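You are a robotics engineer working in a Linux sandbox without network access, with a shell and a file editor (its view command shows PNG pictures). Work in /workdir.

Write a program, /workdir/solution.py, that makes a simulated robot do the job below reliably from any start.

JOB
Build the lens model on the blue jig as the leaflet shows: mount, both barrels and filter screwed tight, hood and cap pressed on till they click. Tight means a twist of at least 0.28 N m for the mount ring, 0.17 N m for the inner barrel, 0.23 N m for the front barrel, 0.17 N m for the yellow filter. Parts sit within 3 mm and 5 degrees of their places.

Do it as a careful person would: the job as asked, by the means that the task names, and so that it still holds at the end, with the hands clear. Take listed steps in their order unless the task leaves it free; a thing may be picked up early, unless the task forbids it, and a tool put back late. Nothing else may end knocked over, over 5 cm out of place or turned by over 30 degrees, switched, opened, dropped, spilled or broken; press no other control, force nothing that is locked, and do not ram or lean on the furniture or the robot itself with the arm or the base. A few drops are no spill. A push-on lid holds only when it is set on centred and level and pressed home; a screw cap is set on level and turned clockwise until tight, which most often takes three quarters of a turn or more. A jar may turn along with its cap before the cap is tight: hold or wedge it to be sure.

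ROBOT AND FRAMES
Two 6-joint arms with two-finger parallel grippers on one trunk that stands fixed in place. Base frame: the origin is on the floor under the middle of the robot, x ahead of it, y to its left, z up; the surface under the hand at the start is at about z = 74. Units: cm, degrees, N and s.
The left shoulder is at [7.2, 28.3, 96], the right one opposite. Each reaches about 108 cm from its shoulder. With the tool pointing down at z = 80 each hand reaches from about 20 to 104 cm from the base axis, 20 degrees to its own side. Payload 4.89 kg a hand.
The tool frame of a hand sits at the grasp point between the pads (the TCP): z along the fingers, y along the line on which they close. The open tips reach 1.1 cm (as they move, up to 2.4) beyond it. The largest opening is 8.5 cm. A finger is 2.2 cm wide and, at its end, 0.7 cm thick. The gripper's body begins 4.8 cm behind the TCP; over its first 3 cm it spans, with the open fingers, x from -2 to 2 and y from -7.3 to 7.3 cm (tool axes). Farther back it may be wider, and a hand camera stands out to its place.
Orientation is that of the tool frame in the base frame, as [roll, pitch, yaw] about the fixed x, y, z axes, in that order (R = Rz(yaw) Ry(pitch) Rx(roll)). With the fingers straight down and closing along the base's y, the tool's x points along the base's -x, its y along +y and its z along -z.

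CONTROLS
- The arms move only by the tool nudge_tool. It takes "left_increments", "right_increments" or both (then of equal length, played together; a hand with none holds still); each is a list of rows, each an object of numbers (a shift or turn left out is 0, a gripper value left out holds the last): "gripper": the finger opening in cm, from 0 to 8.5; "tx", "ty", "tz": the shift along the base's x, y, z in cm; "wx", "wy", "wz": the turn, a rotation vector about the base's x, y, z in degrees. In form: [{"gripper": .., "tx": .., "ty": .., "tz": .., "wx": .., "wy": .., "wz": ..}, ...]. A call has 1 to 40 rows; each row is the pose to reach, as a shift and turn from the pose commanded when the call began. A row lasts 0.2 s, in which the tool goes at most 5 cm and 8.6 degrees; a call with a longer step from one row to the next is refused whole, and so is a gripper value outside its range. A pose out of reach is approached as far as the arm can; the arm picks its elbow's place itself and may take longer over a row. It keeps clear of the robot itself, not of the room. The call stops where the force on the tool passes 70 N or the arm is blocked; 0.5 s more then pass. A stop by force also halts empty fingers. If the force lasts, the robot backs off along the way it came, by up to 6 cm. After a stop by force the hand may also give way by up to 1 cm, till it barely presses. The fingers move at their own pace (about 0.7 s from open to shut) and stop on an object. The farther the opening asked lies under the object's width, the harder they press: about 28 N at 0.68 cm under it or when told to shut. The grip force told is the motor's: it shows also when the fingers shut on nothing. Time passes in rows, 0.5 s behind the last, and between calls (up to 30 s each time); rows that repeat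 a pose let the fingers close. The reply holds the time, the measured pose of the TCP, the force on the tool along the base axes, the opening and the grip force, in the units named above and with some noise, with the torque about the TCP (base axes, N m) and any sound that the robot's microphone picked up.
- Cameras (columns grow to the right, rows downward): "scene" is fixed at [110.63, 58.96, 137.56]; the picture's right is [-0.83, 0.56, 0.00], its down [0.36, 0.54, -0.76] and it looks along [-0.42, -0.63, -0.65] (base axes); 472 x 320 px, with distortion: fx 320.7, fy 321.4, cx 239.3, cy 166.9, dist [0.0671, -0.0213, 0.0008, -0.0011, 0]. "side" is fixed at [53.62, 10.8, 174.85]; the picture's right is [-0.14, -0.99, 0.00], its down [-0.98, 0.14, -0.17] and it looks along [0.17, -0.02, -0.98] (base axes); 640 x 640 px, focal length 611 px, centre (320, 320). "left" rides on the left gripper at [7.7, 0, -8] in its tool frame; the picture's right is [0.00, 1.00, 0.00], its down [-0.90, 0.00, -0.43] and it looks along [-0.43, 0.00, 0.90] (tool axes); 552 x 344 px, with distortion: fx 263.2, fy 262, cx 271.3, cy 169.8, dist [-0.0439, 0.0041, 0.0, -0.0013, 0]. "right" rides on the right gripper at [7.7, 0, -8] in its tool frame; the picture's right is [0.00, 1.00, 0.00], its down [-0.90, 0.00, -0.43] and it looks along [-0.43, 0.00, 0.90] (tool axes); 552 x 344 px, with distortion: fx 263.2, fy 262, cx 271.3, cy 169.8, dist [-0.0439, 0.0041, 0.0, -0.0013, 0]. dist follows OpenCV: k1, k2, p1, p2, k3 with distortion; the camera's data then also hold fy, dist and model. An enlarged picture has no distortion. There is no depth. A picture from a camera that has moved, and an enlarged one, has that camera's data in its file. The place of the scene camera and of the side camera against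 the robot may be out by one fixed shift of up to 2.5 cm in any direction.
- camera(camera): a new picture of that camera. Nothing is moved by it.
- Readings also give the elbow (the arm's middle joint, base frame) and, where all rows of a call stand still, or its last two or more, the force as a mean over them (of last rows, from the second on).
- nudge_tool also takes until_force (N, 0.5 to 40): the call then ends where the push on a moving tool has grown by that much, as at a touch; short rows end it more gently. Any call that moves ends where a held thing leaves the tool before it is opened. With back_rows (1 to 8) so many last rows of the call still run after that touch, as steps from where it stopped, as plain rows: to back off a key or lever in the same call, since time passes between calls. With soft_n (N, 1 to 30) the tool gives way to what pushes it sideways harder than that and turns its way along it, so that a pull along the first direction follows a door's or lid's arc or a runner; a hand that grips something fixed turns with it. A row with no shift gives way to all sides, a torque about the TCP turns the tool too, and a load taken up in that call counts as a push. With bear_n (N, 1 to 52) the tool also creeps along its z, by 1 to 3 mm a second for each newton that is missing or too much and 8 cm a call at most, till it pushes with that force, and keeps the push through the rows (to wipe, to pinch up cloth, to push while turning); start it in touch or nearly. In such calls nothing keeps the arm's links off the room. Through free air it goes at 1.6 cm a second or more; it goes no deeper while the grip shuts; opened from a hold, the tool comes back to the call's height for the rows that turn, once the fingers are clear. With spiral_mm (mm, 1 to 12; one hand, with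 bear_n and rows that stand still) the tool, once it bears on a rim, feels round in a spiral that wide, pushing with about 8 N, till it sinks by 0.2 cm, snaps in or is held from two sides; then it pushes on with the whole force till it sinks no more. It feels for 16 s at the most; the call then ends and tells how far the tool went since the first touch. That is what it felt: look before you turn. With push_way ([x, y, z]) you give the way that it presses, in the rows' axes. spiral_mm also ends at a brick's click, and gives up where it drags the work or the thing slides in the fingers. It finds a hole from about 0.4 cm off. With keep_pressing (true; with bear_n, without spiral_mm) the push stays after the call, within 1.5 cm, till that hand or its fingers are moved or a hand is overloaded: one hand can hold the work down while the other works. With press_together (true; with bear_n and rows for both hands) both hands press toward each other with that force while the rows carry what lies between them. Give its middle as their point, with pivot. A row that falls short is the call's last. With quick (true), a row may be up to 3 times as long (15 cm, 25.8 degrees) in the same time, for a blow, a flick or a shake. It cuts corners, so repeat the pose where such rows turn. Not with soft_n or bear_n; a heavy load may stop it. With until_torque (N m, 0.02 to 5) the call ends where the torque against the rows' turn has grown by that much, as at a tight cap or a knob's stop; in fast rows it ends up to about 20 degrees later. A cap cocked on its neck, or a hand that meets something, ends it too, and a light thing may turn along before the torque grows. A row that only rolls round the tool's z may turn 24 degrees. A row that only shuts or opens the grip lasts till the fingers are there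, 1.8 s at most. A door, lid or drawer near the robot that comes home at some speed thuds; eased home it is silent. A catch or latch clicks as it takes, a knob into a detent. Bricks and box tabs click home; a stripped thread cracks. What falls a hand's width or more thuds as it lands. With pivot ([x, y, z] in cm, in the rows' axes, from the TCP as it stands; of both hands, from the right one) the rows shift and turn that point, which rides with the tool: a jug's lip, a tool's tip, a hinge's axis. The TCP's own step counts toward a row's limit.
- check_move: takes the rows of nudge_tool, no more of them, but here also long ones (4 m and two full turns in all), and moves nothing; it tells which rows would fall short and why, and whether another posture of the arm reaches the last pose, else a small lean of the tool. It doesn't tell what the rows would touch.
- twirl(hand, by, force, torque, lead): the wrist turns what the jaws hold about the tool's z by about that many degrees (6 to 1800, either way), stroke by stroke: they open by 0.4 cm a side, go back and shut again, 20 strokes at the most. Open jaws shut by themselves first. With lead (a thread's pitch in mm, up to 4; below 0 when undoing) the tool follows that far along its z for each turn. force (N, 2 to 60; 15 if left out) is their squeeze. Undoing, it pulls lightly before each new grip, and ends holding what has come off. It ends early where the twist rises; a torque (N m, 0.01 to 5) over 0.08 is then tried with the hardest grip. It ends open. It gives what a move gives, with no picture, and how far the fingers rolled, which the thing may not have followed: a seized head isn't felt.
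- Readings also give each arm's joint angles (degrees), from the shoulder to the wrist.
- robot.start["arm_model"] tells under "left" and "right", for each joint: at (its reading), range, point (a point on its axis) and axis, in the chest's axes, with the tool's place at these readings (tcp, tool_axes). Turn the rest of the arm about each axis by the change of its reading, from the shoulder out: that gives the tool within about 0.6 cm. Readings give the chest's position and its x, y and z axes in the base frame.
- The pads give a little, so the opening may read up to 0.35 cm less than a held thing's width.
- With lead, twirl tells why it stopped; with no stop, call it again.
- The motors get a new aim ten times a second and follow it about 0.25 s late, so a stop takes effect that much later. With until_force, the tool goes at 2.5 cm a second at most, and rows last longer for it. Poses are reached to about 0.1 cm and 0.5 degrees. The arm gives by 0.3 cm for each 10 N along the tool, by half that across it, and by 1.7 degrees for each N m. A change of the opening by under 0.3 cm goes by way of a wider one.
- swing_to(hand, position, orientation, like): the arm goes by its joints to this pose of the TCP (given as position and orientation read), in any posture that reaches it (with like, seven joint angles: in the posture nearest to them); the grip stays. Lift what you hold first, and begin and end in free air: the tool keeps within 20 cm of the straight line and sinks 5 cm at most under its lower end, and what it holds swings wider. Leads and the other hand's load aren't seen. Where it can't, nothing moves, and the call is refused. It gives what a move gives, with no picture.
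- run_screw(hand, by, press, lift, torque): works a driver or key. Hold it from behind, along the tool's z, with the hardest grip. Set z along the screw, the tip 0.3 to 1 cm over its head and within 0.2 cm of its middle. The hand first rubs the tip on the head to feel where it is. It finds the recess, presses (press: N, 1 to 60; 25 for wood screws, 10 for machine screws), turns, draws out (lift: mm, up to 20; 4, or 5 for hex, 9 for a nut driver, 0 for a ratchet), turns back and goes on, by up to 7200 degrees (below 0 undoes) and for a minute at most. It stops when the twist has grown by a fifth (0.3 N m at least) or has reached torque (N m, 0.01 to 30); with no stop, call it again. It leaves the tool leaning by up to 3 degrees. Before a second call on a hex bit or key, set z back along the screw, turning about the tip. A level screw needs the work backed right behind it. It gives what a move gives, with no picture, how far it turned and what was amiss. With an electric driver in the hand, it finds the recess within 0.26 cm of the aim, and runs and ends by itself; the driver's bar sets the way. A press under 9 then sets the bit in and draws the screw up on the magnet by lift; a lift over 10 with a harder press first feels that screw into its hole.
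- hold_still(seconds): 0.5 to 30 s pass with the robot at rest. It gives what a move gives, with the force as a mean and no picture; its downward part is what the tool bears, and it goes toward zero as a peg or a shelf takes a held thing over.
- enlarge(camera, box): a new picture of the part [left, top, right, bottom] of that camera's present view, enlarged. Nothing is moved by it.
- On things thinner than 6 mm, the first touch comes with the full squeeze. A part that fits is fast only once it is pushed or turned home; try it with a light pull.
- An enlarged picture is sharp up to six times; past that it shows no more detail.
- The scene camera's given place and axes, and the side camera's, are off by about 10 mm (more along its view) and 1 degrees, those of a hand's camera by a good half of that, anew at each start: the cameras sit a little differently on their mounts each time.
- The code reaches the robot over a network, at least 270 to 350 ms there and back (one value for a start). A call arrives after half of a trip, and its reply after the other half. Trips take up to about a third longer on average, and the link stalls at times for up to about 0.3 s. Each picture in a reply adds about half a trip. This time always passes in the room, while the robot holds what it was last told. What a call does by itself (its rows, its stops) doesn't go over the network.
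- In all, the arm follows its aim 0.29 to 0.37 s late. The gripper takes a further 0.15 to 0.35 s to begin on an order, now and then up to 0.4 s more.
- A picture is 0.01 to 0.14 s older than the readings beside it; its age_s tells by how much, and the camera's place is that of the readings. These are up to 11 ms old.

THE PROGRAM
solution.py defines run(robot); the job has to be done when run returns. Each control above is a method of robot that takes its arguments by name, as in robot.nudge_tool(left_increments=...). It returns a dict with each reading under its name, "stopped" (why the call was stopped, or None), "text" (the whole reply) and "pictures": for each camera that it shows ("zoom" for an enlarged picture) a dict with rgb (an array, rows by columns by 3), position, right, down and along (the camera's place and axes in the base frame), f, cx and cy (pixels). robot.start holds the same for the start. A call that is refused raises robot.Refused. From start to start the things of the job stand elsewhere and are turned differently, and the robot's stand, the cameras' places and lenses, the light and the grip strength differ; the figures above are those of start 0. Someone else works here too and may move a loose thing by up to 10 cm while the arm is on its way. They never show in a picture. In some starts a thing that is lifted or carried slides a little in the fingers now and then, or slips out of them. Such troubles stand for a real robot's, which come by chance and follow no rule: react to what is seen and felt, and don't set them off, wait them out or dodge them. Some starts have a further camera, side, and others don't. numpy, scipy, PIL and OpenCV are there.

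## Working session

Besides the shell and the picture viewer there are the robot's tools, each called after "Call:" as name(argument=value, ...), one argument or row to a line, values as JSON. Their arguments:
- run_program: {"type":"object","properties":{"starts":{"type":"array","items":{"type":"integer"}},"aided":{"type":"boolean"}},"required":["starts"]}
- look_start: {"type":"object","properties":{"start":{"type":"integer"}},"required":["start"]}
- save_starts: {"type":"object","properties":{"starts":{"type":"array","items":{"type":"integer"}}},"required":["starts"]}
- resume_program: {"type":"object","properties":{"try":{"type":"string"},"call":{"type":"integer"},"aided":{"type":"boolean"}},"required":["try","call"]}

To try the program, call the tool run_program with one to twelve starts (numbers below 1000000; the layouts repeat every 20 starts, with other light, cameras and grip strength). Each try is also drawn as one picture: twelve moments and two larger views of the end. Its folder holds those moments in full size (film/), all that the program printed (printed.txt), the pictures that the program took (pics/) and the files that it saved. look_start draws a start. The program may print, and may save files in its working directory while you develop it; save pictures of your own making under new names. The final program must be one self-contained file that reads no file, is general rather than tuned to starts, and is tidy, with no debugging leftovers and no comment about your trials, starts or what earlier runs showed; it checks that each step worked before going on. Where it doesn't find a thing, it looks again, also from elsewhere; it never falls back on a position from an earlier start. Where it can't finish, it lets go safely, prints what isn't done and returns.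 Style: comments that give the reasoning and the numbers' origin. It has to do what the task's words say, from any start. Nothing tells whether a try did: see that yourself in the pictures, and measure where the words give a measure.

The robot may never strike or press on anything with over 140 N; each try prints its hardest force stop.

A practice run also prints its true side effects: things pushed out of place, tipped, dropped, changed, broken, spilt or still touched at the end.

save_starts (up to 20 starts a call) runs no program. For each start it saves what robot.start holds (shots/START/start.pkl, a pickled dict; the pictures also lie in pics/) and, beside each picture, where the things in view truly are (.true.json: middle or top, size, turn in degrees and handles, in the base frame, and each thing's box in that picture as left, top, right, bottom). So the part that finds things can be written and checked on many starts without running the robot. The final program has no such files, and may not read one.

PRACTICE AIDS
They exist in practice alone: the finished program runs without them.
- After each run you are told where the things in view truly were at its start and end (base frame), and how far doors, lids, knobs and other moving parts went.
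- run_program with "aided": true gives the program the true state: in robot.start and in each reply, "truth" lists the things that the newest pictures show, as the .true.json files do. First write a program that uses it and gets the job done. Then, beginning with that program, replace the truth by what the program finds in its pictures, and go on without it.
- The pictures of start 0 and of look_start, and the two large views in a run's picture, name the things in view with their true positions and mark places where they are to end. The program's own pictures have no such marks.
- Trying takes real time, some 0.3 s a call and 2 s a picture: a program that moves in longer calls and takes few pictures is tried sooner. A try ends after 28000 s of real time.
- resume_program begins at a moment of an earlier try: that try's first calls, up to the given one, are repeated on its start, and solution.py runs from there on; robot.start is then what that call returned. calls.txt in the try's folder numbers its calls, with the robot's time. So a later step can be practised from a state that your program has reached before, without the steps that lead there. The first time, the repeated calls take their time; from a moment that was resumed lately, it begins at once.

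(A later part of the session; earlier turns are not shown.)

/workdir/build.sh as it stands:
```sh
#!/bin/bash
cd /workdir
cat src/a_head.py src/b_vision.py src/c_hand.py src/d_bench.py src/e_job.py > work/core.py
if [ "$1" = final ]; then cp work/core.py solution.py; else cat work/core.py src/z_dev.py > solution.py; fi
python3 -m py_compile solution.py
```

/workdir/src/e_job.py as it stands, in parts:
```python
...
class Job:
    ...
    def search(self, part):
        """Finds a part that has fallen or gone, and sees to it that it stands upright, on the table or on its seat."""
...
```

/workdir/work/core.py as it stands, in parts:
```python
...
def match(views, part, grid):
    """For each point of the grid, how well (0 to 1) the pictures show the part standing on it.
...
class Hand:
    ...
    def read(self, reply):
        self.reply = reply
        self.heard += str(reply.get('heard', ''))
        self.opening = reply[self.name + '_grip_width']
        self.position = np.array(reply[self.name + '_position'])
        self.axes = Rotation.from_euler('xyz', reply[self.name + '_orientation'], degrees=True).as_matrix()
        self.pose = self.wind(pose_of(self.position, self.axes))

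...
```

Call:
run_program(
  starts=[112,113,114,115,116,117,118,119,120,121,122,123],
)

```text
start 112: the program ran to its end; ended at 1359 s after 495 calls; force stops 0; side effects: none; picture: runs/033_start112/film.png
truly, at the start (base frame, cm): small lens cell middle [77.2, -22.1, 75.1], turned 80.0 degrees; scale ring middle [69.9, -32.8, 74.5], turned -135.0 degrees; ribbed focus ring middle [78.6, 11.2, 74.9], turned -6.0 degrees; aperture ring middle [57.9, -24.4, 74.5], turned -39.0 degrees; iris unit middle [86.6, 20.7, 74.8], turned 2.0 degrees; large lens cell middle [71.3, 5.4, 74.8], turned -12.0 degrees; mount ring middle [65.3, -14.8, 74.9], turned -67.0 degrees; inner barrel middle [96.8, -8.7, 76.2], turned 24.0 degrees; front barrel middle [91.7, -17.7, 75.7], turned -111.0 degrees; yellow filter middle [95.4, 3.0, 74.6], turned 44.0 degrees; lens hood middle [60.1, 9.6, 75.4], turned 80.0 degrees; hood cap middle [80.8, -11.7, 74.7], turned 141.0 degrees
truly, at the end (base frame, cm): small lens cell middle [83.0, -0.1, 77.6], turned 80.0 degrees; scale ring middle [83.0, 0.0, 77.4], turned -136.0 degrees; ribbed focus ring middle [83.0, 0.0, 78.8], turned -7.0 degrees; aperture ring middle [83.0, 0.0, 80.2], turned -41.0 degrees; iris unit middle [83.0, 0.0, 81.5], turned 63.0 degrees; large lens cell middle [83.1, 0.0, 82.7], turned -119.0 degrees; mount ring middle [83.0, 0.0, 76.4], turned -154.0 degrees; inner barrel middle [83.0, 0.0, 79.2], turned 24.0 degrees; front barrel middle [83.0, 0.0, 82.5], turned 109.0 degrees; yellow filter middle [83.0, 0.0, 84.5], turned 20.0 degrees; lens hood middle [83.0, 0.0, 86.0], turned 80.0 degrees; hood cap middle [83.0, 0.0, 87.7], turned 141.0 degrees
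the left hand did not get through (stopped in row 19 (left hand): the held thing left the tool; the commanded pose is now the measured one)
the iris unit does not stand as it should; setting it upright
the left hand did not get through (stopped in row 12 (left hand): the held thing left the tool; the commanded pose is now the measured one)

start 113: the program ran to its end; ended at 1168 s after 420 calls; force stops 0; side effects: none; picture: runs/033_start113/film.png
truly, at the start (base frame, cm): small lens cell middle [96.8, 7.0, 75.1], turned 146.0 degrees; scale ring middle [62.4, -11.7, 74.5], turned 89.0 degrees; ribbed focus ring middle [79.5, 27.1, 74.9], turned -146.0 degrees; aperture ring middle [85.3, -32.8, 74.5], turned 2.0 degrees; iris unit middle [79.3, 12.5, 74.8], turned -88.0 degrees; large lens cell middle [102.9, 28.8, 74.8], turned -35.0 degrees; mount ring middle [67.4, 1.7, 74.9], turned -174.0 degrees; inner barrel middle [91.5, 22.1, 76.2], turned 76.0 degrees; front barrel middle [70.1, -27.6, 75.7], turned 89.0 degrees; yellow filter middle [80.2, -10.3, 74.6], turned -155.0 degrees; lens hood middle [58.3, 12.9, 75.4], turned -39.0 degrees; hood cap middle [92.3, -14.7, 74.7], turned -144.0 degrees
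truly, at the end (base frame, cm): small lens cell middle [83.0, 0.0, 77.6], turned 143.0 degrees; scale ring middle [83.0, 0.0, 77.4], turned 88.0 degrees; ribbed focus ring middle [83.0, 0.0, 78.8], turned -148.0 degrees; aperture ring middle [83.0, 0.0, 80.2], turned 1.0 degrees; iris unit middle [83.0, 0.0, 81.5], turned -116.0 degrees; large lens cell middle [83.0, 0.0, 82.7], turned -148.0 degrees; mount ring middle [83.0, 0.0, 76.4], turned 96.0 degrees; inner barrel middle [83.0, 0.0, 79.2], turned 74.0 degrees; front barrel middle [83.0, 0.0, 82.5], turned -31.0 degrees; yellow filter middle [83.0, 0.0, 84.5], turned -169.0 degrees; lens hood middle [83.0, 0.0, 86.0], turned -39.0 degrees; hood cap middle [83.0, 0.0, 87.7], turned -145.0 degrees

start 114: the program ran to its end; ended at 1011 s after 354 calls; force stops 0; side effects: none; picture: runs/033_start114/film.png
truly, at the start (base frame, cm): small lens cell middle [56.4, -12.9, 75.1], turned 140.0 degrees; scale ring middle [62.2, -21.7, 74.5], turned 112.0 degrees; ribbed focus ring middle [70.9, 32.4, 74.9], turned -14.0 degrees; aperture ring middle [82.4, -5.7, 74.5], turned -106.0 degrees; iris unit middle [63.3, 12.2, 74.8], turned -24.0 degrees; large lens cell middle [63.8, 20.6, 74.8], turned -166.0 degrees; mount ring middle [60.9, 1.2, 74.9], turned -137.0 degrees; inner barrel middle [81.1, 39.3, 76.2], turned 126.0 degrees; front barrel middle [76.9, -15.0, 75.7], turned 99.0 degrees; yellow filter middle [84.1, 9.0, 74.6], turned 135.0 degrees; lens hood middle [62.9, 31.5, 75.4], turned -7.0 degrees; hood cap middle [78.2, 18.5, 74.7], turned -9.0 degrees
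truly, at the end (base frame, cm): small lens cell middle [73.0, 5.0, 77.6], turned 140.0 degrees; scale ring middle [73.0, 5.0, 77.4], turned 112.0 degrees; ribbed focus ring middle [73.1, 5.0, 78.8], turned -14.0 degrees; aperture ring middle [73.0, 4.9, 80.2], turned -106.0 degrees; iris unit middle [73.0, 5.0, 81.5], turned -53.0 degrees; large lens cell middle [73.0, 4.9, 82.7], turned 114.0 degrees; mount ring middle [73.0, 5.0, 76.4], turned 148.0 degrees; inner barrel middle [73.0, 5.0, 79.2], turned 125.0 degrees; front barrel middle [73.0, 5.0, 82.5], turned -34.0 degrees; yellow filter middle [73.0, 5.0, 84.5], turned 129.0 degrees; lens hood middle [73.0, 5.0, 86.0], turned -7.0 degrees; hood cap middle [73.0, 5.0, 87.7], turned -9.0 degrees

start 115: the program ran to its end; ended at 1069 s after 367 calls; force stops 0; side effects: none; picture: runs/033_start115/film.png
truly, at the start (base frame, cm): small lens cell middle [66.3, -17.0, 75.1], turned 4.0 degrees; scale ring middle [62.2, 20.4, 74.5], turned 113.0 degrees; ribbed focus ring middle [71.4, 12.5, 74.9], turned -176.0 degrees; aperture ring middle [79.0, -29.5, 74.5], turned -66.0 degrees; iris unit middle [71.0, 31.0, 74.8], turned -142.0 degrees; large lens cell middle [75.8, 22.9, 74.8], turned 151.0 degrees; mount ring middle [61.9, 5.6, 74.9], turned 58.0 degrees; inner barrel middle [85.7, 11.5, 76.2], turned 143.0 degrees; front barrel middle [88.5, -19.8, 75.7], turned 51.0 degrees; yellow filter middle [83.9, -1.3, 74.6], turned -61.0 degrees; lens hood middle [54.4, -11.0, 75.4], turned -85.0 degrees; hood cap middle [64.9, -9.6, 74.7], turned 159.0 degrees
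truly, at the end (base frame, cm): small lens cell middle [73.0, 0.0, 77.6], turned 4.0 degrees; scale ring middle [73.0, 0.0, 77.4], turned 113.0 degrees; ribbed focus ring middle [73.0, 0.0, 78.8], turned -177.0 degrees; aperture ring middle [73.0, 0.0, 80.2], turned -66.0 degrees; iris unit middle [73.0, 0.0, 81.5], turned -173.0 degrees; large lens cell middle [73.0, 0.0, 82.7], turned 68.0 degrees; mount ring middle [73.0, 0.0, 76.4], turned -32.0 degrees; inner barrel middle [73.0, 0.0, 79.2], turned 144.0 degrees; front barrel middle [73.0, 0.0, 82.5], turned -84.0 degrees; yellow filter middle [73.0, 0.0, 84.5], turned -74.0 degrees; lens hood middle [73.0, 0.0, 86.0], turned -85.0 degrees; hood cap middle [73.0, 0.0, 87.7], turned 159.0 degrees

start 116: the program ran to its end; ended at 1063 s after 364 calls; force stops 0; side effects: none; picture: runs/033_start116/film.png
truly, at the start (base frame, cm): small lens cell middle [66.4, -28.1, 75.1], turned 121.0 degrees; scale ring middle [58.4, 7.1, 74.5], turned -24.0 degrees; ribbed focus ring middle [44.6, 25.3, 74.9], turned -60.0 degrees; aperture ring middle [77.2, -27.3, 74.5], turned 59.0 degrees; iris unit middle [53.5, 20.4, 74.8], turned 168.0 degrees; large lens cell middle [70.1, 30.3, 74.8], turned 35.0 degrees; mount ring middle [64.8, 16.9, 74.9], turned 99.0 degrees; inner barrel middle [81.0, -6.6, 76.2], turned 19.0 degrees; front barrel middle [52.7, -8.0, 75.7], turned -128.0 degrees; yellow filter middle [69.2, -20.1, 74.6], turned -172.0 degrees; lens hood middle [84.4, 30.4, 75.4], turned -35.0 degrees; hood cap middle [77.4, 13.7, 74.7], turned -2.0 degrees; leaflet middle [96.8, -9.8, 87.3], turned -91.0 degrees
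truly, at the end (base frame, cm): small lens cell middle [68.0, 0.0, 77.6], turned 121.0 degrees; scale ring middle [68.0, 0.0, 77.4], turned -25.0 degrees; ribbed focus ring middle [68.0, 0.0, 78.8], turned -61.0 degrees; aperture ring middle [68.0, 0.0, 80.2], turned 58.0 degrees; iris unit middle [68.0, 0.0, 81.5], turned 138.0 degrees; large lens cell middle [68.0, 0.0, 82.7], turned -48.0 degrees; mount ring middle [68.0, 0.0, 76.4], turned 10.0 degrees; inner barrel middle [68.0, 0.0, 79.2], turned 19.0 degrees; front barrel middle [68.0, 0.0, 82.5], turned 98.0 degrees; yellow filter middle [68.0, 0.0, 84.5], turned 173.0 degrees; lens hood middle [68.0, 0.0, 86.0], turned -34.0 degrees; hood cap middle [68.0, 0.0, 87.7], turned -2.0 degrees

start 117: the program ran to its end; ended at 1170 s after 404 calls; force stops 0; side effects: none; picture: runs/033_start117/film.png
truly, at the start (base frame, cm): small lens cell middle [90.1, -2.8, 75.1], turned 110.0 degrees; scale ring middle [85.0, -28.1, 74.5], turned 161.0 degrees; ribbed focus ring middle [55.5, 4.8, 74.9], turned 93.0 degrees; aperture ring middle [73.6, -25.5, 74.5], turned 127.0 degrees; iris unit middle [68.8, 15.0, 74.8], turned 41.0 degrees; large lens cell middle [63.9, 6.4, 74.8], turned -168.0 degrees; mount ring middle [89.3, 24.0, 74.9], turned -130.0 degrees; inner barrel middle [89.3, 12.9, 76.2], turned -46.0 degrees; front barrel middle [71.5, -8.6, 75.7], turned 102.0 degrees; yellow filter middle [56.2, -10.4, 74.6], turned 27.0 degrees; lens hood middle [76.6, 28.5, 75.4], turned -153.0 degrees; hood cap middle [83.3, -11.6, 74.7], turned -42.0 degrees
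truly, at the end (base frame, cm): small lens cell middle [78.0, 5.0, 77.6], turned 110.0 degrees; scale ring middle [78.0, 5.0, 77.4], turned 160.0 degrees; ribbed focus ring middle [78.0, 5.0, 78.8], turned 93.0 degrees; aperture ring middle [78.0, 5.0, 80.2], turned 125.0 degrees; iris unit middle [78.0, 5.0, 81.5], turned 16.0 degrees; large lens cell middle [77.9, 5.0, 82.7], turned 119.0 degrees; mount ring middle [78.0, 5.0, 76.4], turned 141.0 degrees; inner barrel middle [78.0, 5.0, 79.2], turned -46.0 degrees; front barrel middle [78.0, 5.0, 82.5], turned -12.0 degrees; yellow filter middle [78.0, 5.0, 84.5], turned 16.0 degrees; lens hood middle [78.0, 5.0, 86.0], turned -153.0 degrees; hood cap middle [78.0, 5.0, 87.7], turned -42.0 degrees

start 118: the program ran to its end; ended at 1052 s after 355 calls; force stops 0; side effects: none; picture: runs/033_start118/film.png
truly, at the start (base frame, cm): small lens cell middle [69.8, -18.5, 75.1], turned -71.0 degrees; scale ring middle [73.3, 12.6, 74.5], turned 134.0 degrees; ribbed focus ring middle [93.5, -0.7, 74.9], turned 75.0 degrees; aperture ring middle [102.8, -28.0, 74.5], turned -144.0 degrees; iris unit middle [65.4, 15.4, 74.8], turned -45.0 degrees; large lens cell middle [89.3, -15.3, 74.8], turned -166.0 degrees; mount ring middle [67.8, -4.6, 74.9], turned 161.0 degrees; inner barrel middle [93.1, 33.6, 76.2], turned -131.0 degrees; front barrel middle [76.4, -15.3, 75.7], turned -168.0 degrees; yellow filter middle [91.4, -29.9, 74.6], turned 131.0 degrees; lens hood middle [85.2, 22.6, 75.4], turned 20.0 degrees; hood cap middle [86.9, 10.3, 74.7], turned -26.0 degrees
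truly, at the end (base frame, cm): small lens cell middle [83.0, -0.1, 77.6], turned -71.0 degrees; scale ring middle [83.0, 0.0, 77.4], turned 133.0 degrees; ribbed focus ring middle [83.0, 0.0, 78.8], turned 95.0 degrees; aperture ring middle [83.0, 0.0, 80.2], turned -125.0 degrees; iris unit middle [83.0, 0.0, 81.5], turned -74.0 degrees; large lens cell middle [83.0, 0.0, 82.7], turned 113.0 degrees; mount ring middle [83.0, 0.0, 76.4], turned 71.0 degrees; inner barrel middle [83.0, 0.0, 79.2], turned -131.0 degrees; front barrel middle [83.0, 0.0, 82.5], turned 62.0 degrees; yellow filter middle [83.0, 0.0, 84.5], turned 121.0 degrees; lens hood middle [83.0, 0.0, 86.0], turned 20.0 degrees; hood cap middle [83.0, 0.0, 87.7], turned -25.0 degrees

start 119: the program ran to its end; ended at 1161 s after 411 calls; force stops 0; side effects: none; picture: runs/033_start119/film.png
truly, at the start (base frame, cm): small lens cell middle [71.3, 5.1, 75.1], turned -83.0 degrees; scale ring middle [66.8, -13.9, 74.5], turned 49.0 degrees; ribbed focus ring middle [86.6, 13.6, 74.9], turned -144.0 degrees; aperture ring middle [79.3, -26.5, 74.5], turned -38.0 degrees; iris unit middle [79.1, 12.4, 74.8], turned -74.0 degrees; large lens cell middle [88.1, -6.9, 74.8], turned 130.0 degrees; mount ring middle [68.4, 19.2, 74.9], turned 46.0 degrees; inner barrel middle [61.1, 29.1, 76.2], turned -171.0 degrees; front barrel middle [75.3, -6.1, 75.7], turned 3.0 degrees; yellow filter middle [59.2, 8.7, 74.6], turned -134.0 degrees; lens hood middle [81.2, 28.7, 75.4], turned -23.0 degrees; hood cap middle [57.6, -19.7, 74.7], turned 59.0 degrees
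truly, at the end (base frame, cm): small lens cell middle [78.0, 5.0, 77.6], turned -82.0 degrees; scale ring middle [78.0, 4.9, 77.4], turned 48.0 degrees; ribbed focus ring middle [78.0, 5.0, 78.8], turned -146.0 degrees; aperture ring middle [78.0, 5.0, 80.2], turned -39.0 degrees; iris unit middle [78.0, 5.0, 81.5], turned -102.0 degrees; large lens cell middle [77.9, 5.0, 82.7], turned 53.0 degrees; mount ring middle [78.0, 5.0, 76.4], turned -44.0 degrees; inner barrel middle [78.0, 5.0, 79.2], turned -172.0 degrees; front barrel middle [78.0, 5.0, 82.5], turned -116.0 degrees; yellow filter middle [78.0, 5.0, 84.5], turned -145.0 degrees; lens hood middle [78.0, 5.0, 86.0], turned -23.0 degrees; hood cap middle [78.0, 5.0, 87.7], turned 59.0 degrees

start 120: the program ran to its end; ended at 1112 s after 373 calls; force stops 0; side effects: none; picture: runs/033_start120/film.png
truly, at the start (base frame, cm): small lens cell middle [87.2, -22.6, 75.1], turned -130.0 degrees; scale ring middle [90.6, 9.2, 74.5], turned 117.0 degrees; ribbed focus ring middle [74.8, 19.0, 74.9], turned -31.0 degrees; aperture ring middle [79.4, -17.3, 74.5], turned 56.0 degrees; iris unit middle [72.8, -4.1, 74.8], turned 110.0 degrees; large lens cell middle [66.3, -7.3, 74.8], turned 44.0 degrees; mount ring middle [84.7, 37.7, 74.9], turned 101.0 degrees; inner barrel middle [92.6, 19.8, 76.2], turned -64.0 degrees; front barrel middle [90.6, -7.0, 75.7], turned 125.0 degrees; yellow filter middle [57.0, -8.0, 74.6], turned -86.0 degrees; lens hood middle [74.3, 39.7, 75.4], turned 100.0 degrees; hood cap middle [66.7, 5.1, 74.7], turned -96.0 degrees
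truly, at the end (base frame, cm): small lens cell middle [78.0, 5.0, 77.6], turned -128.0 degrees; scale ring middle [78.0, 5.0, 77.4], turned 116.0 degrees; ribbed focus ring middle [78.0, 5.0, 78.8], turned -33.0 degrees; aperture ring middle [78.0, 5.0, 80.2], turned 54.0 degrees; iris unit middle [78.0, 5.0, 81.5], turned 82.0 degrees; large lens cell middle [78.0, 5.0, 82.7], turned -34.0 degrees; mount ring middle [78.0, 5.0, 76.4], turned 10.0 degrees; inner barrel middle [78.0, 5.0, 79.2], turned -64.0 degrees; front barrel middle [78.0, 5.0, 82.5], turned -2.0 degrees; yellow filter middle [78.0, 5.0, 84.5], turned -100.0 degrees; lens hood middle [78.0, 5.0, 86.0], turned 100.0 degrees; hood cap middle [78.0, 5.0, 87.7], turned -96.0 degrees

start 121: the program ran to its end; ended at 1039 s after 368 calls; force stops 0; side effects: none; picture: runs/033_start121/film.png
truly, at the start (base frame, cm): small lens cell middle [64.5, -0.1, 75.1], turned -135.0 degrees; scale ring middle [75.0, -2.5, 74.5], turned -174.0 degrees; ribbed focus ring middle [83.8, 20.5, 74.9], turned 74.0 degrees; aperture ring middle [52.5, 2.9, 74.5], turned -143.0 degrees; iris unit middle [63.1, 19.5, 74.8], turned -155.0 degrees; large lens cell middle [79.1, 31.0, 74.8], turned -127.0 degrees; mount ring middle [59.5, 27.1, 74.9], turned -60.0 degrees; inner barrel middle [88.0, 35.6, 76.2], turned 161.0 degrees; front barrel middle [70.6, -11.4, 75.7], turned 7.0 degrees; yellow filter middle [63.4, 12.2, 74.6], turned -8.0 degrees; lens hood middle [69.2, 29.0, 75.4], turned -67.0 degrees; hood cap middle [86.2, 11.5, 74.7], turned -26.0 degrees
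truly, at the end (base frame, cm): small lens cell middle [73.0, 15.0, 77.6], turned -135.0 degrees; scale ring middle [73.0, 14.9, 77.4], turned -175.0 degrees; ribbed focus ring middle [73.0, 15.0, 78.8], turned 71.0 degrees; aperture ring middle [73.0, 15.0, 80.2], turned -144.0 degrees; iris unit middle [73.0, 15.0, 81.5], turned 179.0 degrees; large lens cell middle [73.1, 14.9, 82.7], turned 159.0 degrees; mount ring middle [73.0, 15.0, 76.4], turned -150.0 degrees; inner barrel middle [73.0, 15.0, 79.2], turned 161.0 degrees; front barrel middle [73.0, 15.0, 82.5], turned -123.0 degrees; yellow filter middle [73.0, 15.0, 84.5], turned -11.0 degrees; lens hood middle [73.0, 15.0, 86.0], turned -67.0 degrees; hood cap middle [73.0, 15.0, 87.7], turned -26.0 degrees
the focus ring has shifted in the fingers

start 122: the program ran to its end; ended at 1240 s after 439 calls; force stops 0; side effects: none; picture: runs/033_start122/film.png
truly, at the start (base frame, cm): small lens cell middle [85.9, -9.1, 75.1], turned -82.0 degrees; scale ring middle [73.0, -7.9, 74.5], turned 66.0 degrees; ribbed focus ring middle [63.8, 39.4, 74.9], turned -129.0 degrees; aperture ring middle [63.4, -23.6, 74.5], turned 168.0 degrees; iris unit middle [63.3, 28.8, 74.8], turned 39.0 degrees; large lens cell middle [74.8, 24.3, 74.8], turned 80.0 degrees; mount ring middle [80.1, 0.8, 74.9], turned 108.0 degrees; inner barrel middle [85.8, 32.1, 76.2], turned 91.0 degrees; front barrel middle [85.3, -18.8, 75.7], turned -56.0 degrees; yellow filter middle [56.7, -11.4, 74.6], turned -144.0 degrees; lens hood middle [83.0, 43.6, 75.4], turned 55.0 degrees; hood cap middle [55.2, 19.0, 74.7], turned -125.0 degrees
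truly, at the end (base frame, cm): small lens cell middle [73.0, 10.0, 77.6], turned -82.0 degrees; scale ring middle [73.0, 10.0, 77.4], turned 64.0 degrees; ribbed focus ring middle [73.0, 10.0, 78.8], turned -130.0 degrees; aperture ring middle [73.0, 10.0, 80.2], turned 167.0 degrees; iris unit middle [73.0, 10.0, 81.5], turned 5.0 degrees; large lens cell middle [73.0, 10.0, 82.7], turned -11.0 degrees; mount ring middle [73.0, 10.0, 76.4], turned 18.0 degrees; inner barrel middle [73.0, 10.0, 79.2], turned 84.0 degrees; front barrel middle [73.0, 10.0, 82.5], turned 168.0 degrees; yellow filter middle [73.0, 10.0, 84.5], turned -158.0 degrees; lens hood middle [73.0, 10.0, 86.0], turned 56.0 degrees; hood cap middle [73.0, 10.0, 87.7], turned -124.0 degrees
the left hand did not get through (stopped in row 7 (left hand): the held thing left the tool; the commanded pose is now the measured one)
the left hand did not get through (stopped in row 19 (left hand): the held thing left the tool; the commanded pose is now the measured one)

start 123: the program ran to its end; ended at 1228 s after 428 calls; force stops 0; side effects: none; picture: runs/033_start123/film.png
truly, at the start (base frame, cm): small lens cell middle [87.4, 4.9, 75.1], turned 53.0 degrees; scale ring middle [75.7, -2.7, 74.5], turned -13.0 degrees; ribbed focus ring middle [56.1, 32.4, 74.9], turned 100.0 degrees; aperture ring middle [62.6, 9.4, 74.5], turned -168.0 degrees; iris unit middle [74.7, 34.0, 74.8], turned -73.0 degrees; large lens cell middle [67.0, 21.2, 74.8], turned 119.0 degrees; mount ring middle [75.2, 22.6, 74.9], turned -55.0 degrees; inner barrel middle [82.8, 44.2, 76.2], turned 56.0 degrees; front barrel middle [79.5, -15.8, 75.7], turned 140.0 degrees; yellow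 filter middle [66.5, 0.7, 74.6], turned 134.0 degrees; lens hood middle [105.7, 33.1, 75.4], turned 60.0 degrees; hood cap middle [88.0, 19.7, 74.7], turned -165.0 degrees
truly, at the end (base frame, cm): small lens cell middle [78.0, 10.0, 77.6], turned 53.0 degrees; scale ring middle [78.1, 10.0, 77.4], turned -14.0 degrees; ribbed focus ring middle [78.0, 10.0, 78.8], turned 72.0 degrees; aperture ring middle [78.1, 10.0, 80.2], turned -170.0 degrees; iris unit middle [78.0, 10.0, 81.5], turned -105.0 degrees; large lens cell middle [78.0, 10.0, 82.7], turned 34.0 degrees; mount ring middle [78.0, 10.0, 76.4], turned -145.0 degrees; inner barrel middle [78.0, 10.0, 79.2], turned 56.0 degrees; front barrel middle [78.0, 10.0, 82.5], turned 10.0 degrees; yellow filter middle [78.0, 10.0, 84.5], turned 124.0 degrees; lens hood middle [78.0, 10.0, 86.0], turned 54.0 degrees; hood cap middle [78.0, 10.0, 87.7], turned -166.0 degrees
the fingers missed the focus ring
```

```bash
cd /workdir && for s in 112 113 114 115 116 117 118 119 120 121 122 123; do echo "== $s"; python3 - "$s" <<'E'
import sys,re
L=open(f'runs/033_start{sys.argv[1]}/log.txt').read().split('\n')
out=[]
for l in L:
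    if 'RAMP' in l:
        m=re.search(r'RAMP (.*?) (True|False) ([\d.]+) (.*)',l)
        tw=[float(re.match(r'-?\d+:(-?[\d.]+)',t).group(1)) for t in m.group(4).split() if re.match(r'-?\d+:(-?[\d.]+)',t)]
        out.append(f'{m.group(1)[:5]} {m.group(2)} grip {m.group(3)} max {max(tw):.2f} last {tw[-1]:.2f} n{len(tw)}')
print(' | '.join(out))
print('  snaps',sum('snap' in l for l in L),'cracks',sum('crack' in l for l in L),'thuds',sum('thud' in l for l in L),'tracebacks',sum('Traceback' in l for l in L))
E
done
```

```text
== 112
mount True grip 31.9 max 0.76 last 0.76 n12 | inner True grip 33.9 max 0.62 last 0.62 n11 | front True grip 33.8 max 0.50 last 0.30 n58 | yello True grip 33.6 max 0.51 last 0.51 n30
  snaps 2 cracks 0 thuds 1 tracebacks 0
== 113
mount True grip 25.6 max 0.53 last 0.53 n11 | inner True grip 27.1 max 0.57 last 0.57 n9 | front True grip 26.6 max 0.40 last 0.29 n56 | yello True grip 25.6 max 0.45 last 0.30 n37
  snaps 2 cracks 0 thuds 0 tracebacks 0
== 114
mount True grip 31.1 max 0.74 last 0.74 n9 | inner True grip 32.6 max 0.58 last 0.58 n10 | front True grip 30.8 max 0.52 last 0.52 n40 | yello True grip 33.4 max 0.53 last 0.53 n9
  snaps 2 cracks 0 thuds 0 tracebacks 0
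== 115
mount True grip 32.8 max 0.58 last 0.58 n8 | inner True grip 33.9 max 0.55 last 0.55 n8 | front True grip 34.8 max 0.52 last 0.52 n40 | yello True grip 35.0 max 0.51 last 0.51 n23
  snaps 2 cracks 0 thuds 0 tracebacks 0
== 116
mount True grip 31.8 max 0.74 last 0.74 n9 | inner True grip 33.6 max 0.57 last 0.57 n14 | front True grip 31.5 max 0.51 last 0.51 n46 | yello True grip 33.7 max 0.52 last 0.52 n23
  snaps 2 cracks 0 thuds 0 tracebacks 0
== 117
mount True grip 21.0 max 0.58 last 0.58 n12 | inner True grip 21.2 max 0.52 last 0.52 n21 | front True grip 21.9 max 0.42 last 0.24 n53 | yello True grip 21.5 max 0.43 last 0.43 n35
  snaps 2 cracks 0 thuds 0 tracebacks 0
== 118
mount True grip 36.7 max 0.54 last 0.54 n5 | inner True grip 36.8 max 0.56 last 0.56 n6 | front True grip 36.9 max 0.52 last 0.52 n38 | yello True grip 35.7 max 0.52 last 0.52 n15
  snaps 2 cracks 0 thuds 0 tracebacks 0
== 119
mount True grip 26.7 max 0.53 last 0.53 n6 | inner True grip 25.9 max 0.45 last 0.38 n33 | front True grip 26.5 max 0.39 last 0.33 n54 | yello True grip 26.9 max 0.47 last 0.40 n32
  snaps 2 cracks 0 thuds 0 tracebacks 0
== 120
mount True grip 30.3 max 0.67 last 0.67 n11 | inner True grip 31.8 max 0.51 last 0.51 n13 | front True grip 31.2 max 0.50 last 0.09 n49 | yello True grip 30.9 max 0.47 last 0.01 n37
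  snaps 2 cracks 0 thuds 0 tracebacks 0
== 121
mount True grip 35.4 max 0.66 last 0.66 n6 | inner True grip 35.3 max 0.54 last 0.54 n7 | front True grip 33.5 max 0.52 last 0.52 n39 | yello True grip 34.4 max 0.53 last 0.53 n12
  snaps 2 cracks 0 thuds 0 tracebacks 0
== 122
mount True grip 26.9 max 0.72 last 0.72 n9 | inner True grip 27.2 max 0.58 last 0.58 n17 | front True grip 28.1 max 0.46 last 0.35 n55 | yello True grip 28.4 max 0.52 last 0.52 n30
  snaps 2 cracks 0 thuds 0 tracebacks 0
== 123
mount True grip 26.8 max 0.71 last 0.71 n4 | inner True grip 25.8 max 0.51 last 0.51 n19 | front True grip 26.1 max 0.50 last 0.44 n58 | yello True grip 25.8 max 0.45 last 0.24 n31
  snaps 2 cracks 0 thuds 0 tracebacks 0
```

View /workdir/runs/033_start114/film.png

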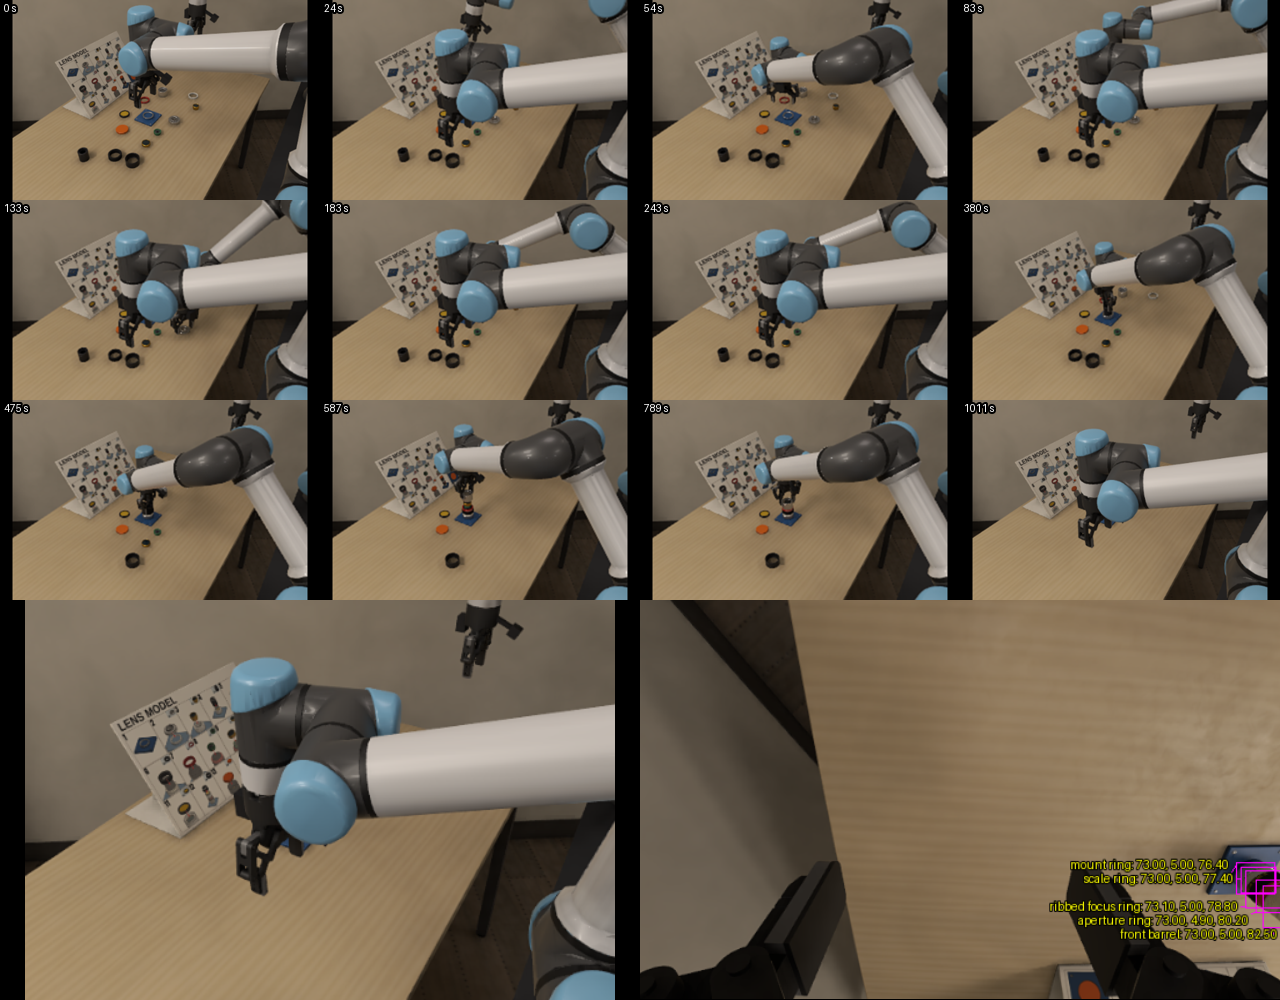

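```bash
cd /workdir && awk '/===== mount/{f=1} /===== small/{f=0} f' runs/033_start114/log.txt | cut -c1-420; echo; grep RAMP runs/033_start120/log.txt; echo; grep -h "RAMP mount" runs/033_start1*/log.txt | cut -c1-260
```

```text
[  99.8   184] ===== mount ring
[  99.8   184] grasp mount ring right [ 60.78   1.1   76.59   0.     0.   159.12] True room [2.72]
[ 124.8   193]    picture 18 sight
[ 124.8   193]    match mount ring 0.09 [59.72  2.36 73.99] moved [-1.06  1.26]
[ 124.8   194]    picture 19 sight
[ 124.8   194]    match mount ring 0.70 [53.86  5.14 73.99] moved [-5.86  2.78]
[ 124.8   195] grasp mount ring right [ 53.86   5.14  76.59   0.     0.   154.06] True room [5.53]
[ 128.2   197]    picture 20 sight
[ 128.2   197]    match mount ring 0.78 [53.76  5.2  73.99] moved [-0.1   0.06]
[ 128.2   197]    fit mount ring (0, 1) [53.78  5.16 73.99] change [ 0.02 -0.04  0.  ] [0. 0.] support 0.52 
[ 133.3   199]    play right {'until_force': 6.0} grip None pose [ 53.68   5.12  76.65  -0.04  -0.09 154.2 ] off [-0.1  -0.04  0.06] F [0.1, -0.7, 0.6] w 6.8 0.0  
[ 133.3   199]    settled [-0.1  -0.04  0.06 -0.04 -0.09  0.14]
[ 135.8   200]    play right {} grip 0 pose [ 53.69   5.13  76.67  -0.04  -0.09 153.9 ] off [-0.04 -0.01  0.05] F [0.3, -0.9, 3.5] w 5.34 33.4  
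[ 135.8   201]    picture 21 look_at_hold
[ 135.8   201]    fit mount ring (0, 1) [53.69  5.09 73.99] change [-0.05 -0.01  0.  ] [0. 0.] support 0.43 
[ 141.8   207]    picture 22 look_at_hold
[ 141.8   207]    fit mount ring (0, 1) [73.11  4.93 77.38] change [ 0.    0.01 -0.  ] [0. 0.] support 0.47 
[ 145.9   210]    settled [ 0.02  0.05  0.02 -0.04 -0.09 -0.01]
[ 148.0   211]    play right {'until_force': 8.0, 'soft_n': 1} grip None pose [ 73.     5.03  78.35   0.45   0.23 153.9 ] off [-0.02  0.07  0.63] F [-0.8, -0.4, -1.2] w 5.34 33.6 stopped in row 7 (right hand): the force on the tool changed by as much as was asked; the commanded pose now l 
[ 150.8   214]    picture 23 look_at_hold
[ 150.8   214]    fit mount ring (0, 1) [73.02  4.93 77.52] change [-0.08  0.05  0.  ] [0. 0.] support 0.50 
[ 153.9   216]    settled [-0.01 -0.08  0.04 -0.04 -0.09  0.  ]
[ 156.4   218]    play right {'until_force': 8.0, 'soft_n': 1} grip None pose [ 72.98   5.02  78.12   0.05  -0.13 153.9 ] off [-0.04  0.06  0.4 ] F [-0.5, 0.0, 1.1] w 5.34 33.4 stopped in row 7 (right hand): the force on the tool changed by as much as was asked; the commanded pose now l 
[ 160.4   222]    picture 24 set_on
[ 160.4   222]    fit mount ring (0, 1) [73.05  4.89 75.39] change [-0.01 -0.02  0.  ] [0. 0.] support 0.47 
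[ 166.9   225]    settled [-0.02  0.05 -0.   -0.04 -0.09 -0.  ]
[ 166.9   239]    twirl 1440 True [73.01, 4.97, 78.02] [180.0, 0.1, -101.0] ['fingers rolled: 61.0', 'strokes: 3', 'stopped: the twist at the wrist rose to the torque asked for']
[ 187.1   242]    settled [ 0.03  0.02 -0.01  0.05  0.13 -0.05]
[ 190.2   244]    play right {} grip 0 pose [ 73.04   4.9   78.11  -0.04   0.31 115.5 ] off [-0.03 -0.02  0.02] F [-3.4, -2.1, 0.3] w 5.41 33.9  
[ 209.5   263] RAMP mount ring True 31.1 116:0.00 111:0.28 108:0.26 105:0.28 102:0.27 99:0.49 96:0.31 93:0.31 91:0.74

[ 212.2   266] RAMP mount ring True 30.3 72:0.01 68:0.25 65:0.31 62:0.30 59:0.40 56:0.38 53:0.25 50:0.22 46:0.09 44:0.41 41:0.67
[ 426.5   439] RAMP inner barrel True 31.8 72:0.01 68:0.20 63:0.24 60:0.31 57:0.32 54:0.29 51:0.40 48:0.29 44:0.23 41:0.09 39:0.27 36:0.49 33:0.51
[ 842.1  1095] RAMP front barrel True 31.2 114:0.00 109:0.02 104:0.07 99:0.09 94:0.05 89:0.05 84:0.07 79:0.08 74:0.12 69:0.11 64:0.15 60:0.17 54:0.14 49:0.19 44:0.18 39:0.17 34:0.19 29:0.24 27:0.26 23:0.22 21:0.25 18:0.27 15:0.25 11:0.32 8:0.27 6:0.38 3:0.31 -0:0.34 -3:0.37 -6:0.32 -9:0.36 -12:0.37 -15:0.38 -18:0.41 -21:0.31 -25:0.32 -27:0.22 -31:0.13 -34:0.07 -36:0.36 -39:0.39 -42:0.41 -45:0.44 -48:0.33 -51:0.50 -54:0.38 -57:0.29 -61:0.21 -64:0.09
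[1037.8  1435] RAMP yellow filter True 30.9 114:-0.03 110:0.22 106:0.25 104:0.28 100:0.29 97:0.25 94:0.18 91:0.14 89:0.22 85:0.25 82:0.19 80:0.32 77:0.36 74:0.42 71:0.41 68:0.43 65:0.22 61:0.26 58:0.11 55:0.14 53:0.34 50:0.40 47:0.45 44:0.43 41:0.39 38:0.30 35:0.21 31:0.10 28:0.17 26:0.32 23:0.41 20:0.47 17:0.40 14:0.33 11:0.22 7:0.20 4:0.01

[ 192.3   232] RAMP mount ring True 31.9 70:-0.04 65:0.20 61:0.22 58:0.26 55:0.30 52:0.30 49:0.48 46:0.31 43:0.25 40:0.12 37:0.43 35:0.76
[ 206.0   257] RAMP mount ring True 25.6 70:-0.01 66:0.28 62:0.27 60:0.29 57:0.31 54:0.34 50:0.38 48:0.27 44:0.12 41:0.16 39:0.53
[ 209.5   263] RAMP mount ring True 31.1 116:0.00 111:0.28 108:0.26 105:0.28 102:0.27 99:0.49 96:0.31 93:0.31 91:0.74
[ 191.9   248] RAMP mount ring True 32.8 68:-0.02 63:0.22 60:0.32 57:0.27 54:0.39 51:0.16 48:0.17 46:0.58
[ 205.3   229] RAMP mount ring True 31.8 66:0.00 62:0.26 59:0.27 56:0.32 53:0.25 50:0.28 47:0.20 44:0.23 42:0.74
[ 215.2   243] RAMP mount ring True 21.0 72:0.01 68:0.26 65:0.27 62:0.29 59:0.25 57:0.43 53:0.37 50:0.34 47:0.23 44:0.14 41:0.11 39:0.58
[ 179.5   238] RAMP mount ring True 36.7 70:-0.03 66:0.26 63:0.32 60:0.29 57:0.54
[ 194.4   252] RAMP mount ring True 26.7 73:-0.01 68:0.23 65:0.25 62:0.27 59:0.32 56:0.53
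[ 212.2   266] RAMP mount ring True 30.3 72:0.01 68:0.25 65:0.31 62:0.30 59:0.40 56:0.38 53:0.25 50:0.22 46:0.09 44:0.41 41:0.67
[ 196.5   222] RAMP mount ring True 35.4 79:0.02 74:0.23 71:0.26 68:0.28 65:0.25 63:0.66
[ 191.2   261] RAMP mount ring True 26.9 119:0.01 115:0.29 112:0.31 109:0.32 105:0.30 103:0.32 99:0.21 97:0.44 94:0.72
[ 192.9   259] RAMP mount ring True 26.8 76:0.04 71:0.28 68:0.26 66:0.71
```

```bash
cd /workdir && awk '/===== front/{f=1} /===== lens hood/{f=0} f' runs/033_start120/log.txt | grep -v "picture\|settled" | cut -c1-330
```

```text
[ 582.6   584] ===== front barrel
[ 582.6   585] grasp front barrel right [90.3  -7.18 77.89  0.    0.   25.  ] True room [6.19]
[ 586.5   587]    match front barrel 0.78 [90.56 -7.   74.01] moved [0.26 0.18]
[ 586.5   587]    fit front barrel (0, 1) [90.53 -7.02 74.01] change [-0.03 -0.02  0.  ] [0. 0.] support 0.64 
[ 591.5   589]    play right {'until_force': 6.0} grip None pose [90.58 -7.09 77.87  0.22 -0.01 24.9 ] off [ 0.05 -0.07 -0.02] F [0.0, 0.3, -0.9] w 6.39 0.0  
[ 594.0   591]    play right {} grip 0 pose [90.58 -7.08 77.88  0.22 -0.01 24.9 ] off [ 0.03 -0.03  0.  ] F [0.3, 0.3, -0.7] w 4.92 31.4  
[ 594.0   592]    fit front barrel (0, 1) [90.55 -7.11 74.01] change [-0.01 -0.03 -0.  ] [0. 0.] support 0.55 
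[ 601.6   602]    fit front barrel (0, 1) [78.08  4.97 85.04] change [0.02 0.04 0.  ] [0. 0.] support 0.49 
[ 609.5   612]    play right {'until_force': 8.0, 'soft_n': 1} grip None pose [78.01  4.96 84.78  0.18  0.08 24.9 ] off [-0.05  0.01  0.3 ] F [-3.7, 0.6, 5.0] w 4.92 31.7  
[ 614.0   618]    fit front barrel (0, 1) [77.96  4.96 80.96] change [-0.08  0.04  0.  ] [0. 0.] support 0.55 
[ 618.2   760]    twirl 1440 False [78.0, 4.97, 84.44] [-179.4, 0.7, 55.6] ['fingers rolled: 1050.0', 'strokes: 7']
[ 693.4   795]    twirl 1440 True [77.96, 4.96, 84.72] [180.0, 0.1, -135.8] ['fingers rolled: 0.0', 'strokes: 2', 'stopped: the twist at the wrist rose to the torque asked for']
[ 724.5   802]    play right {} grip 0 pose [ 78.02   4.92  84.73   0.05   0.13 113.9 ] off [-0.02  0.    0.03] F [-0.1, 0.6, -0.5] w 4.96 31.3  
[ 842.1  1095] RAMP front barrel True 31.2 114:0.00 109:0.02 104:0.07 99:0.09 94:0.05 89:0.05 84:0.07 79:0.08 74:0.12 69:0.11 64:0.15 60:0.17 54:0.14 49:0.19 44:0.18 39:0.17 34:0.19 29:0.24 27:0.26 23:0.22 21:0.25 18:0.27 15:0.25 11:0.32 8:0.27 6:0.38 3:0.31 -0:0.34 -3:0.37 -6:0.32 -9:0.36 -12:0.37 -15:0.38 -18:0.41 -21:0.31 -25
[ 846.9  1099] ===== yellow filter
[ 846.9  1099] grasp yellow filter right [ 56.82  -8.08  76.59   0.     0.   -66.95] True room [8.74]
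[ 850.7  1102]    match yellow filter 0.90 [56.92 -8.06 74.01] moved [0.1  0.02]
[ 850.7  1102]    fit yellow filter (0, 1) [56.95 -8.06 74.01] change [ 0.03 -0.    0.  ] [0. 0.] support 0.85 
[ 855.8  1104]    play right {'until_force': 6.0} grip None pose [ 56.93  -8.04  76.58  -0.13   0.05 -66.8 ] off [-0.02  0.02 -0.01] F [0.4, 0.9, 0.4] w 6.37 0.1  
[ 857.9  1105]    play right {} grip 0 pose [ 56.92  -8.04  76.59  -0.13   0.05 -66.8 ] off [-0.02  0.01  0.01] F [-0.6, -0.7, 0.2] w 4.99 31.9  
[ 857.9  1106]    fit yellow filter (0, 1) [56.88 -8.06 74.01] change [-0.05  0.01  0.  ] [0. 0.] support 0.76 
[ 866.2  1113]    fit yellow filter (0, 1) [78.05  4.95 85.8 ] change [ 0.03 -0.01 -0.  ] [0. 0.] support 0.79 
[ 870.1  1117]    play right {'until_force': 8.0, 'soft_n': 1} grip None pose [ 78.01   4.96  86.65   0.13  -0.05 -66.8 ] off [-0.06  0.01  0.31] F [-2.8, 0.1, 5.8] w 4.99 31.6  
[ 874.5  1122]    fit yellow filter (0, 1) [77.99  4.98 84.11] change [-0.06  0.07  0.  ] [0. 0.] support 0.77 
[ 877.8  1231]    twirl 1440 True [78.03, 4.96, 86.58] [179.5, -0.5, -172.1] ['fingers rolled: 697.0', 'strokes: 6', 'stopped: the twist at the wrist rose to the torque asked for']
[ 950.2  1237]    play right {} grip 0 pose [ 78.04   4.93  86.6   -0.17   0.14 114.1 ] off [-0.01  0.    0.02] F [-0.4, 0.4, 0.2] w 5.01 31.4  
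[1037.8  1435] RAMP yellow filter True 30.9 114:-0.03 110:0.22 106:0.25 104:0.28 100:0.29 97:0.25 94:0.18 91:0.14 89:0.22 85:0.25 82:0.19 80:0.32 77:0.36 74:0.42 71:0.41 68:0.43 65:0.22 61:0.26 58:0.11 55:0.14 53:0.34 50:0.40 47:0.45 44:0.43 41:0.39 38:0.30 35:0.21 31:0.10 28:0.17 26:0.32 23:0.41 20:0.47 17:0.40 14:0.33 11:0.22 
```

```bash
cd /workdir && cp -r src work/src_v21 && ./build.sh final && wc -l solution.py && awk 'length>120' solution.py | wc -l; grep -n -i "truth\|open(\|pickle\|DEV\b\|debug\|trial\|start [0-9]" solution.py; tail -12 solution.py; md5sum solution.py
```

```text
1352 solution.py
0
        for hand in self.hands:
            with suppress(Setback, self.robot.Refused):
                self.park(hand)


def run(robot):
    job = Job(robot)
    try:
        job.build()
    except GiveUp as reason:
        print(f'Giving up: {reason}. Not done:', ', '.join(part.name for part in PARTS if part not in job.done))
    job.withdraw()
7bc446dfd347e94f2c26ad0273bedd18  solution.py
```

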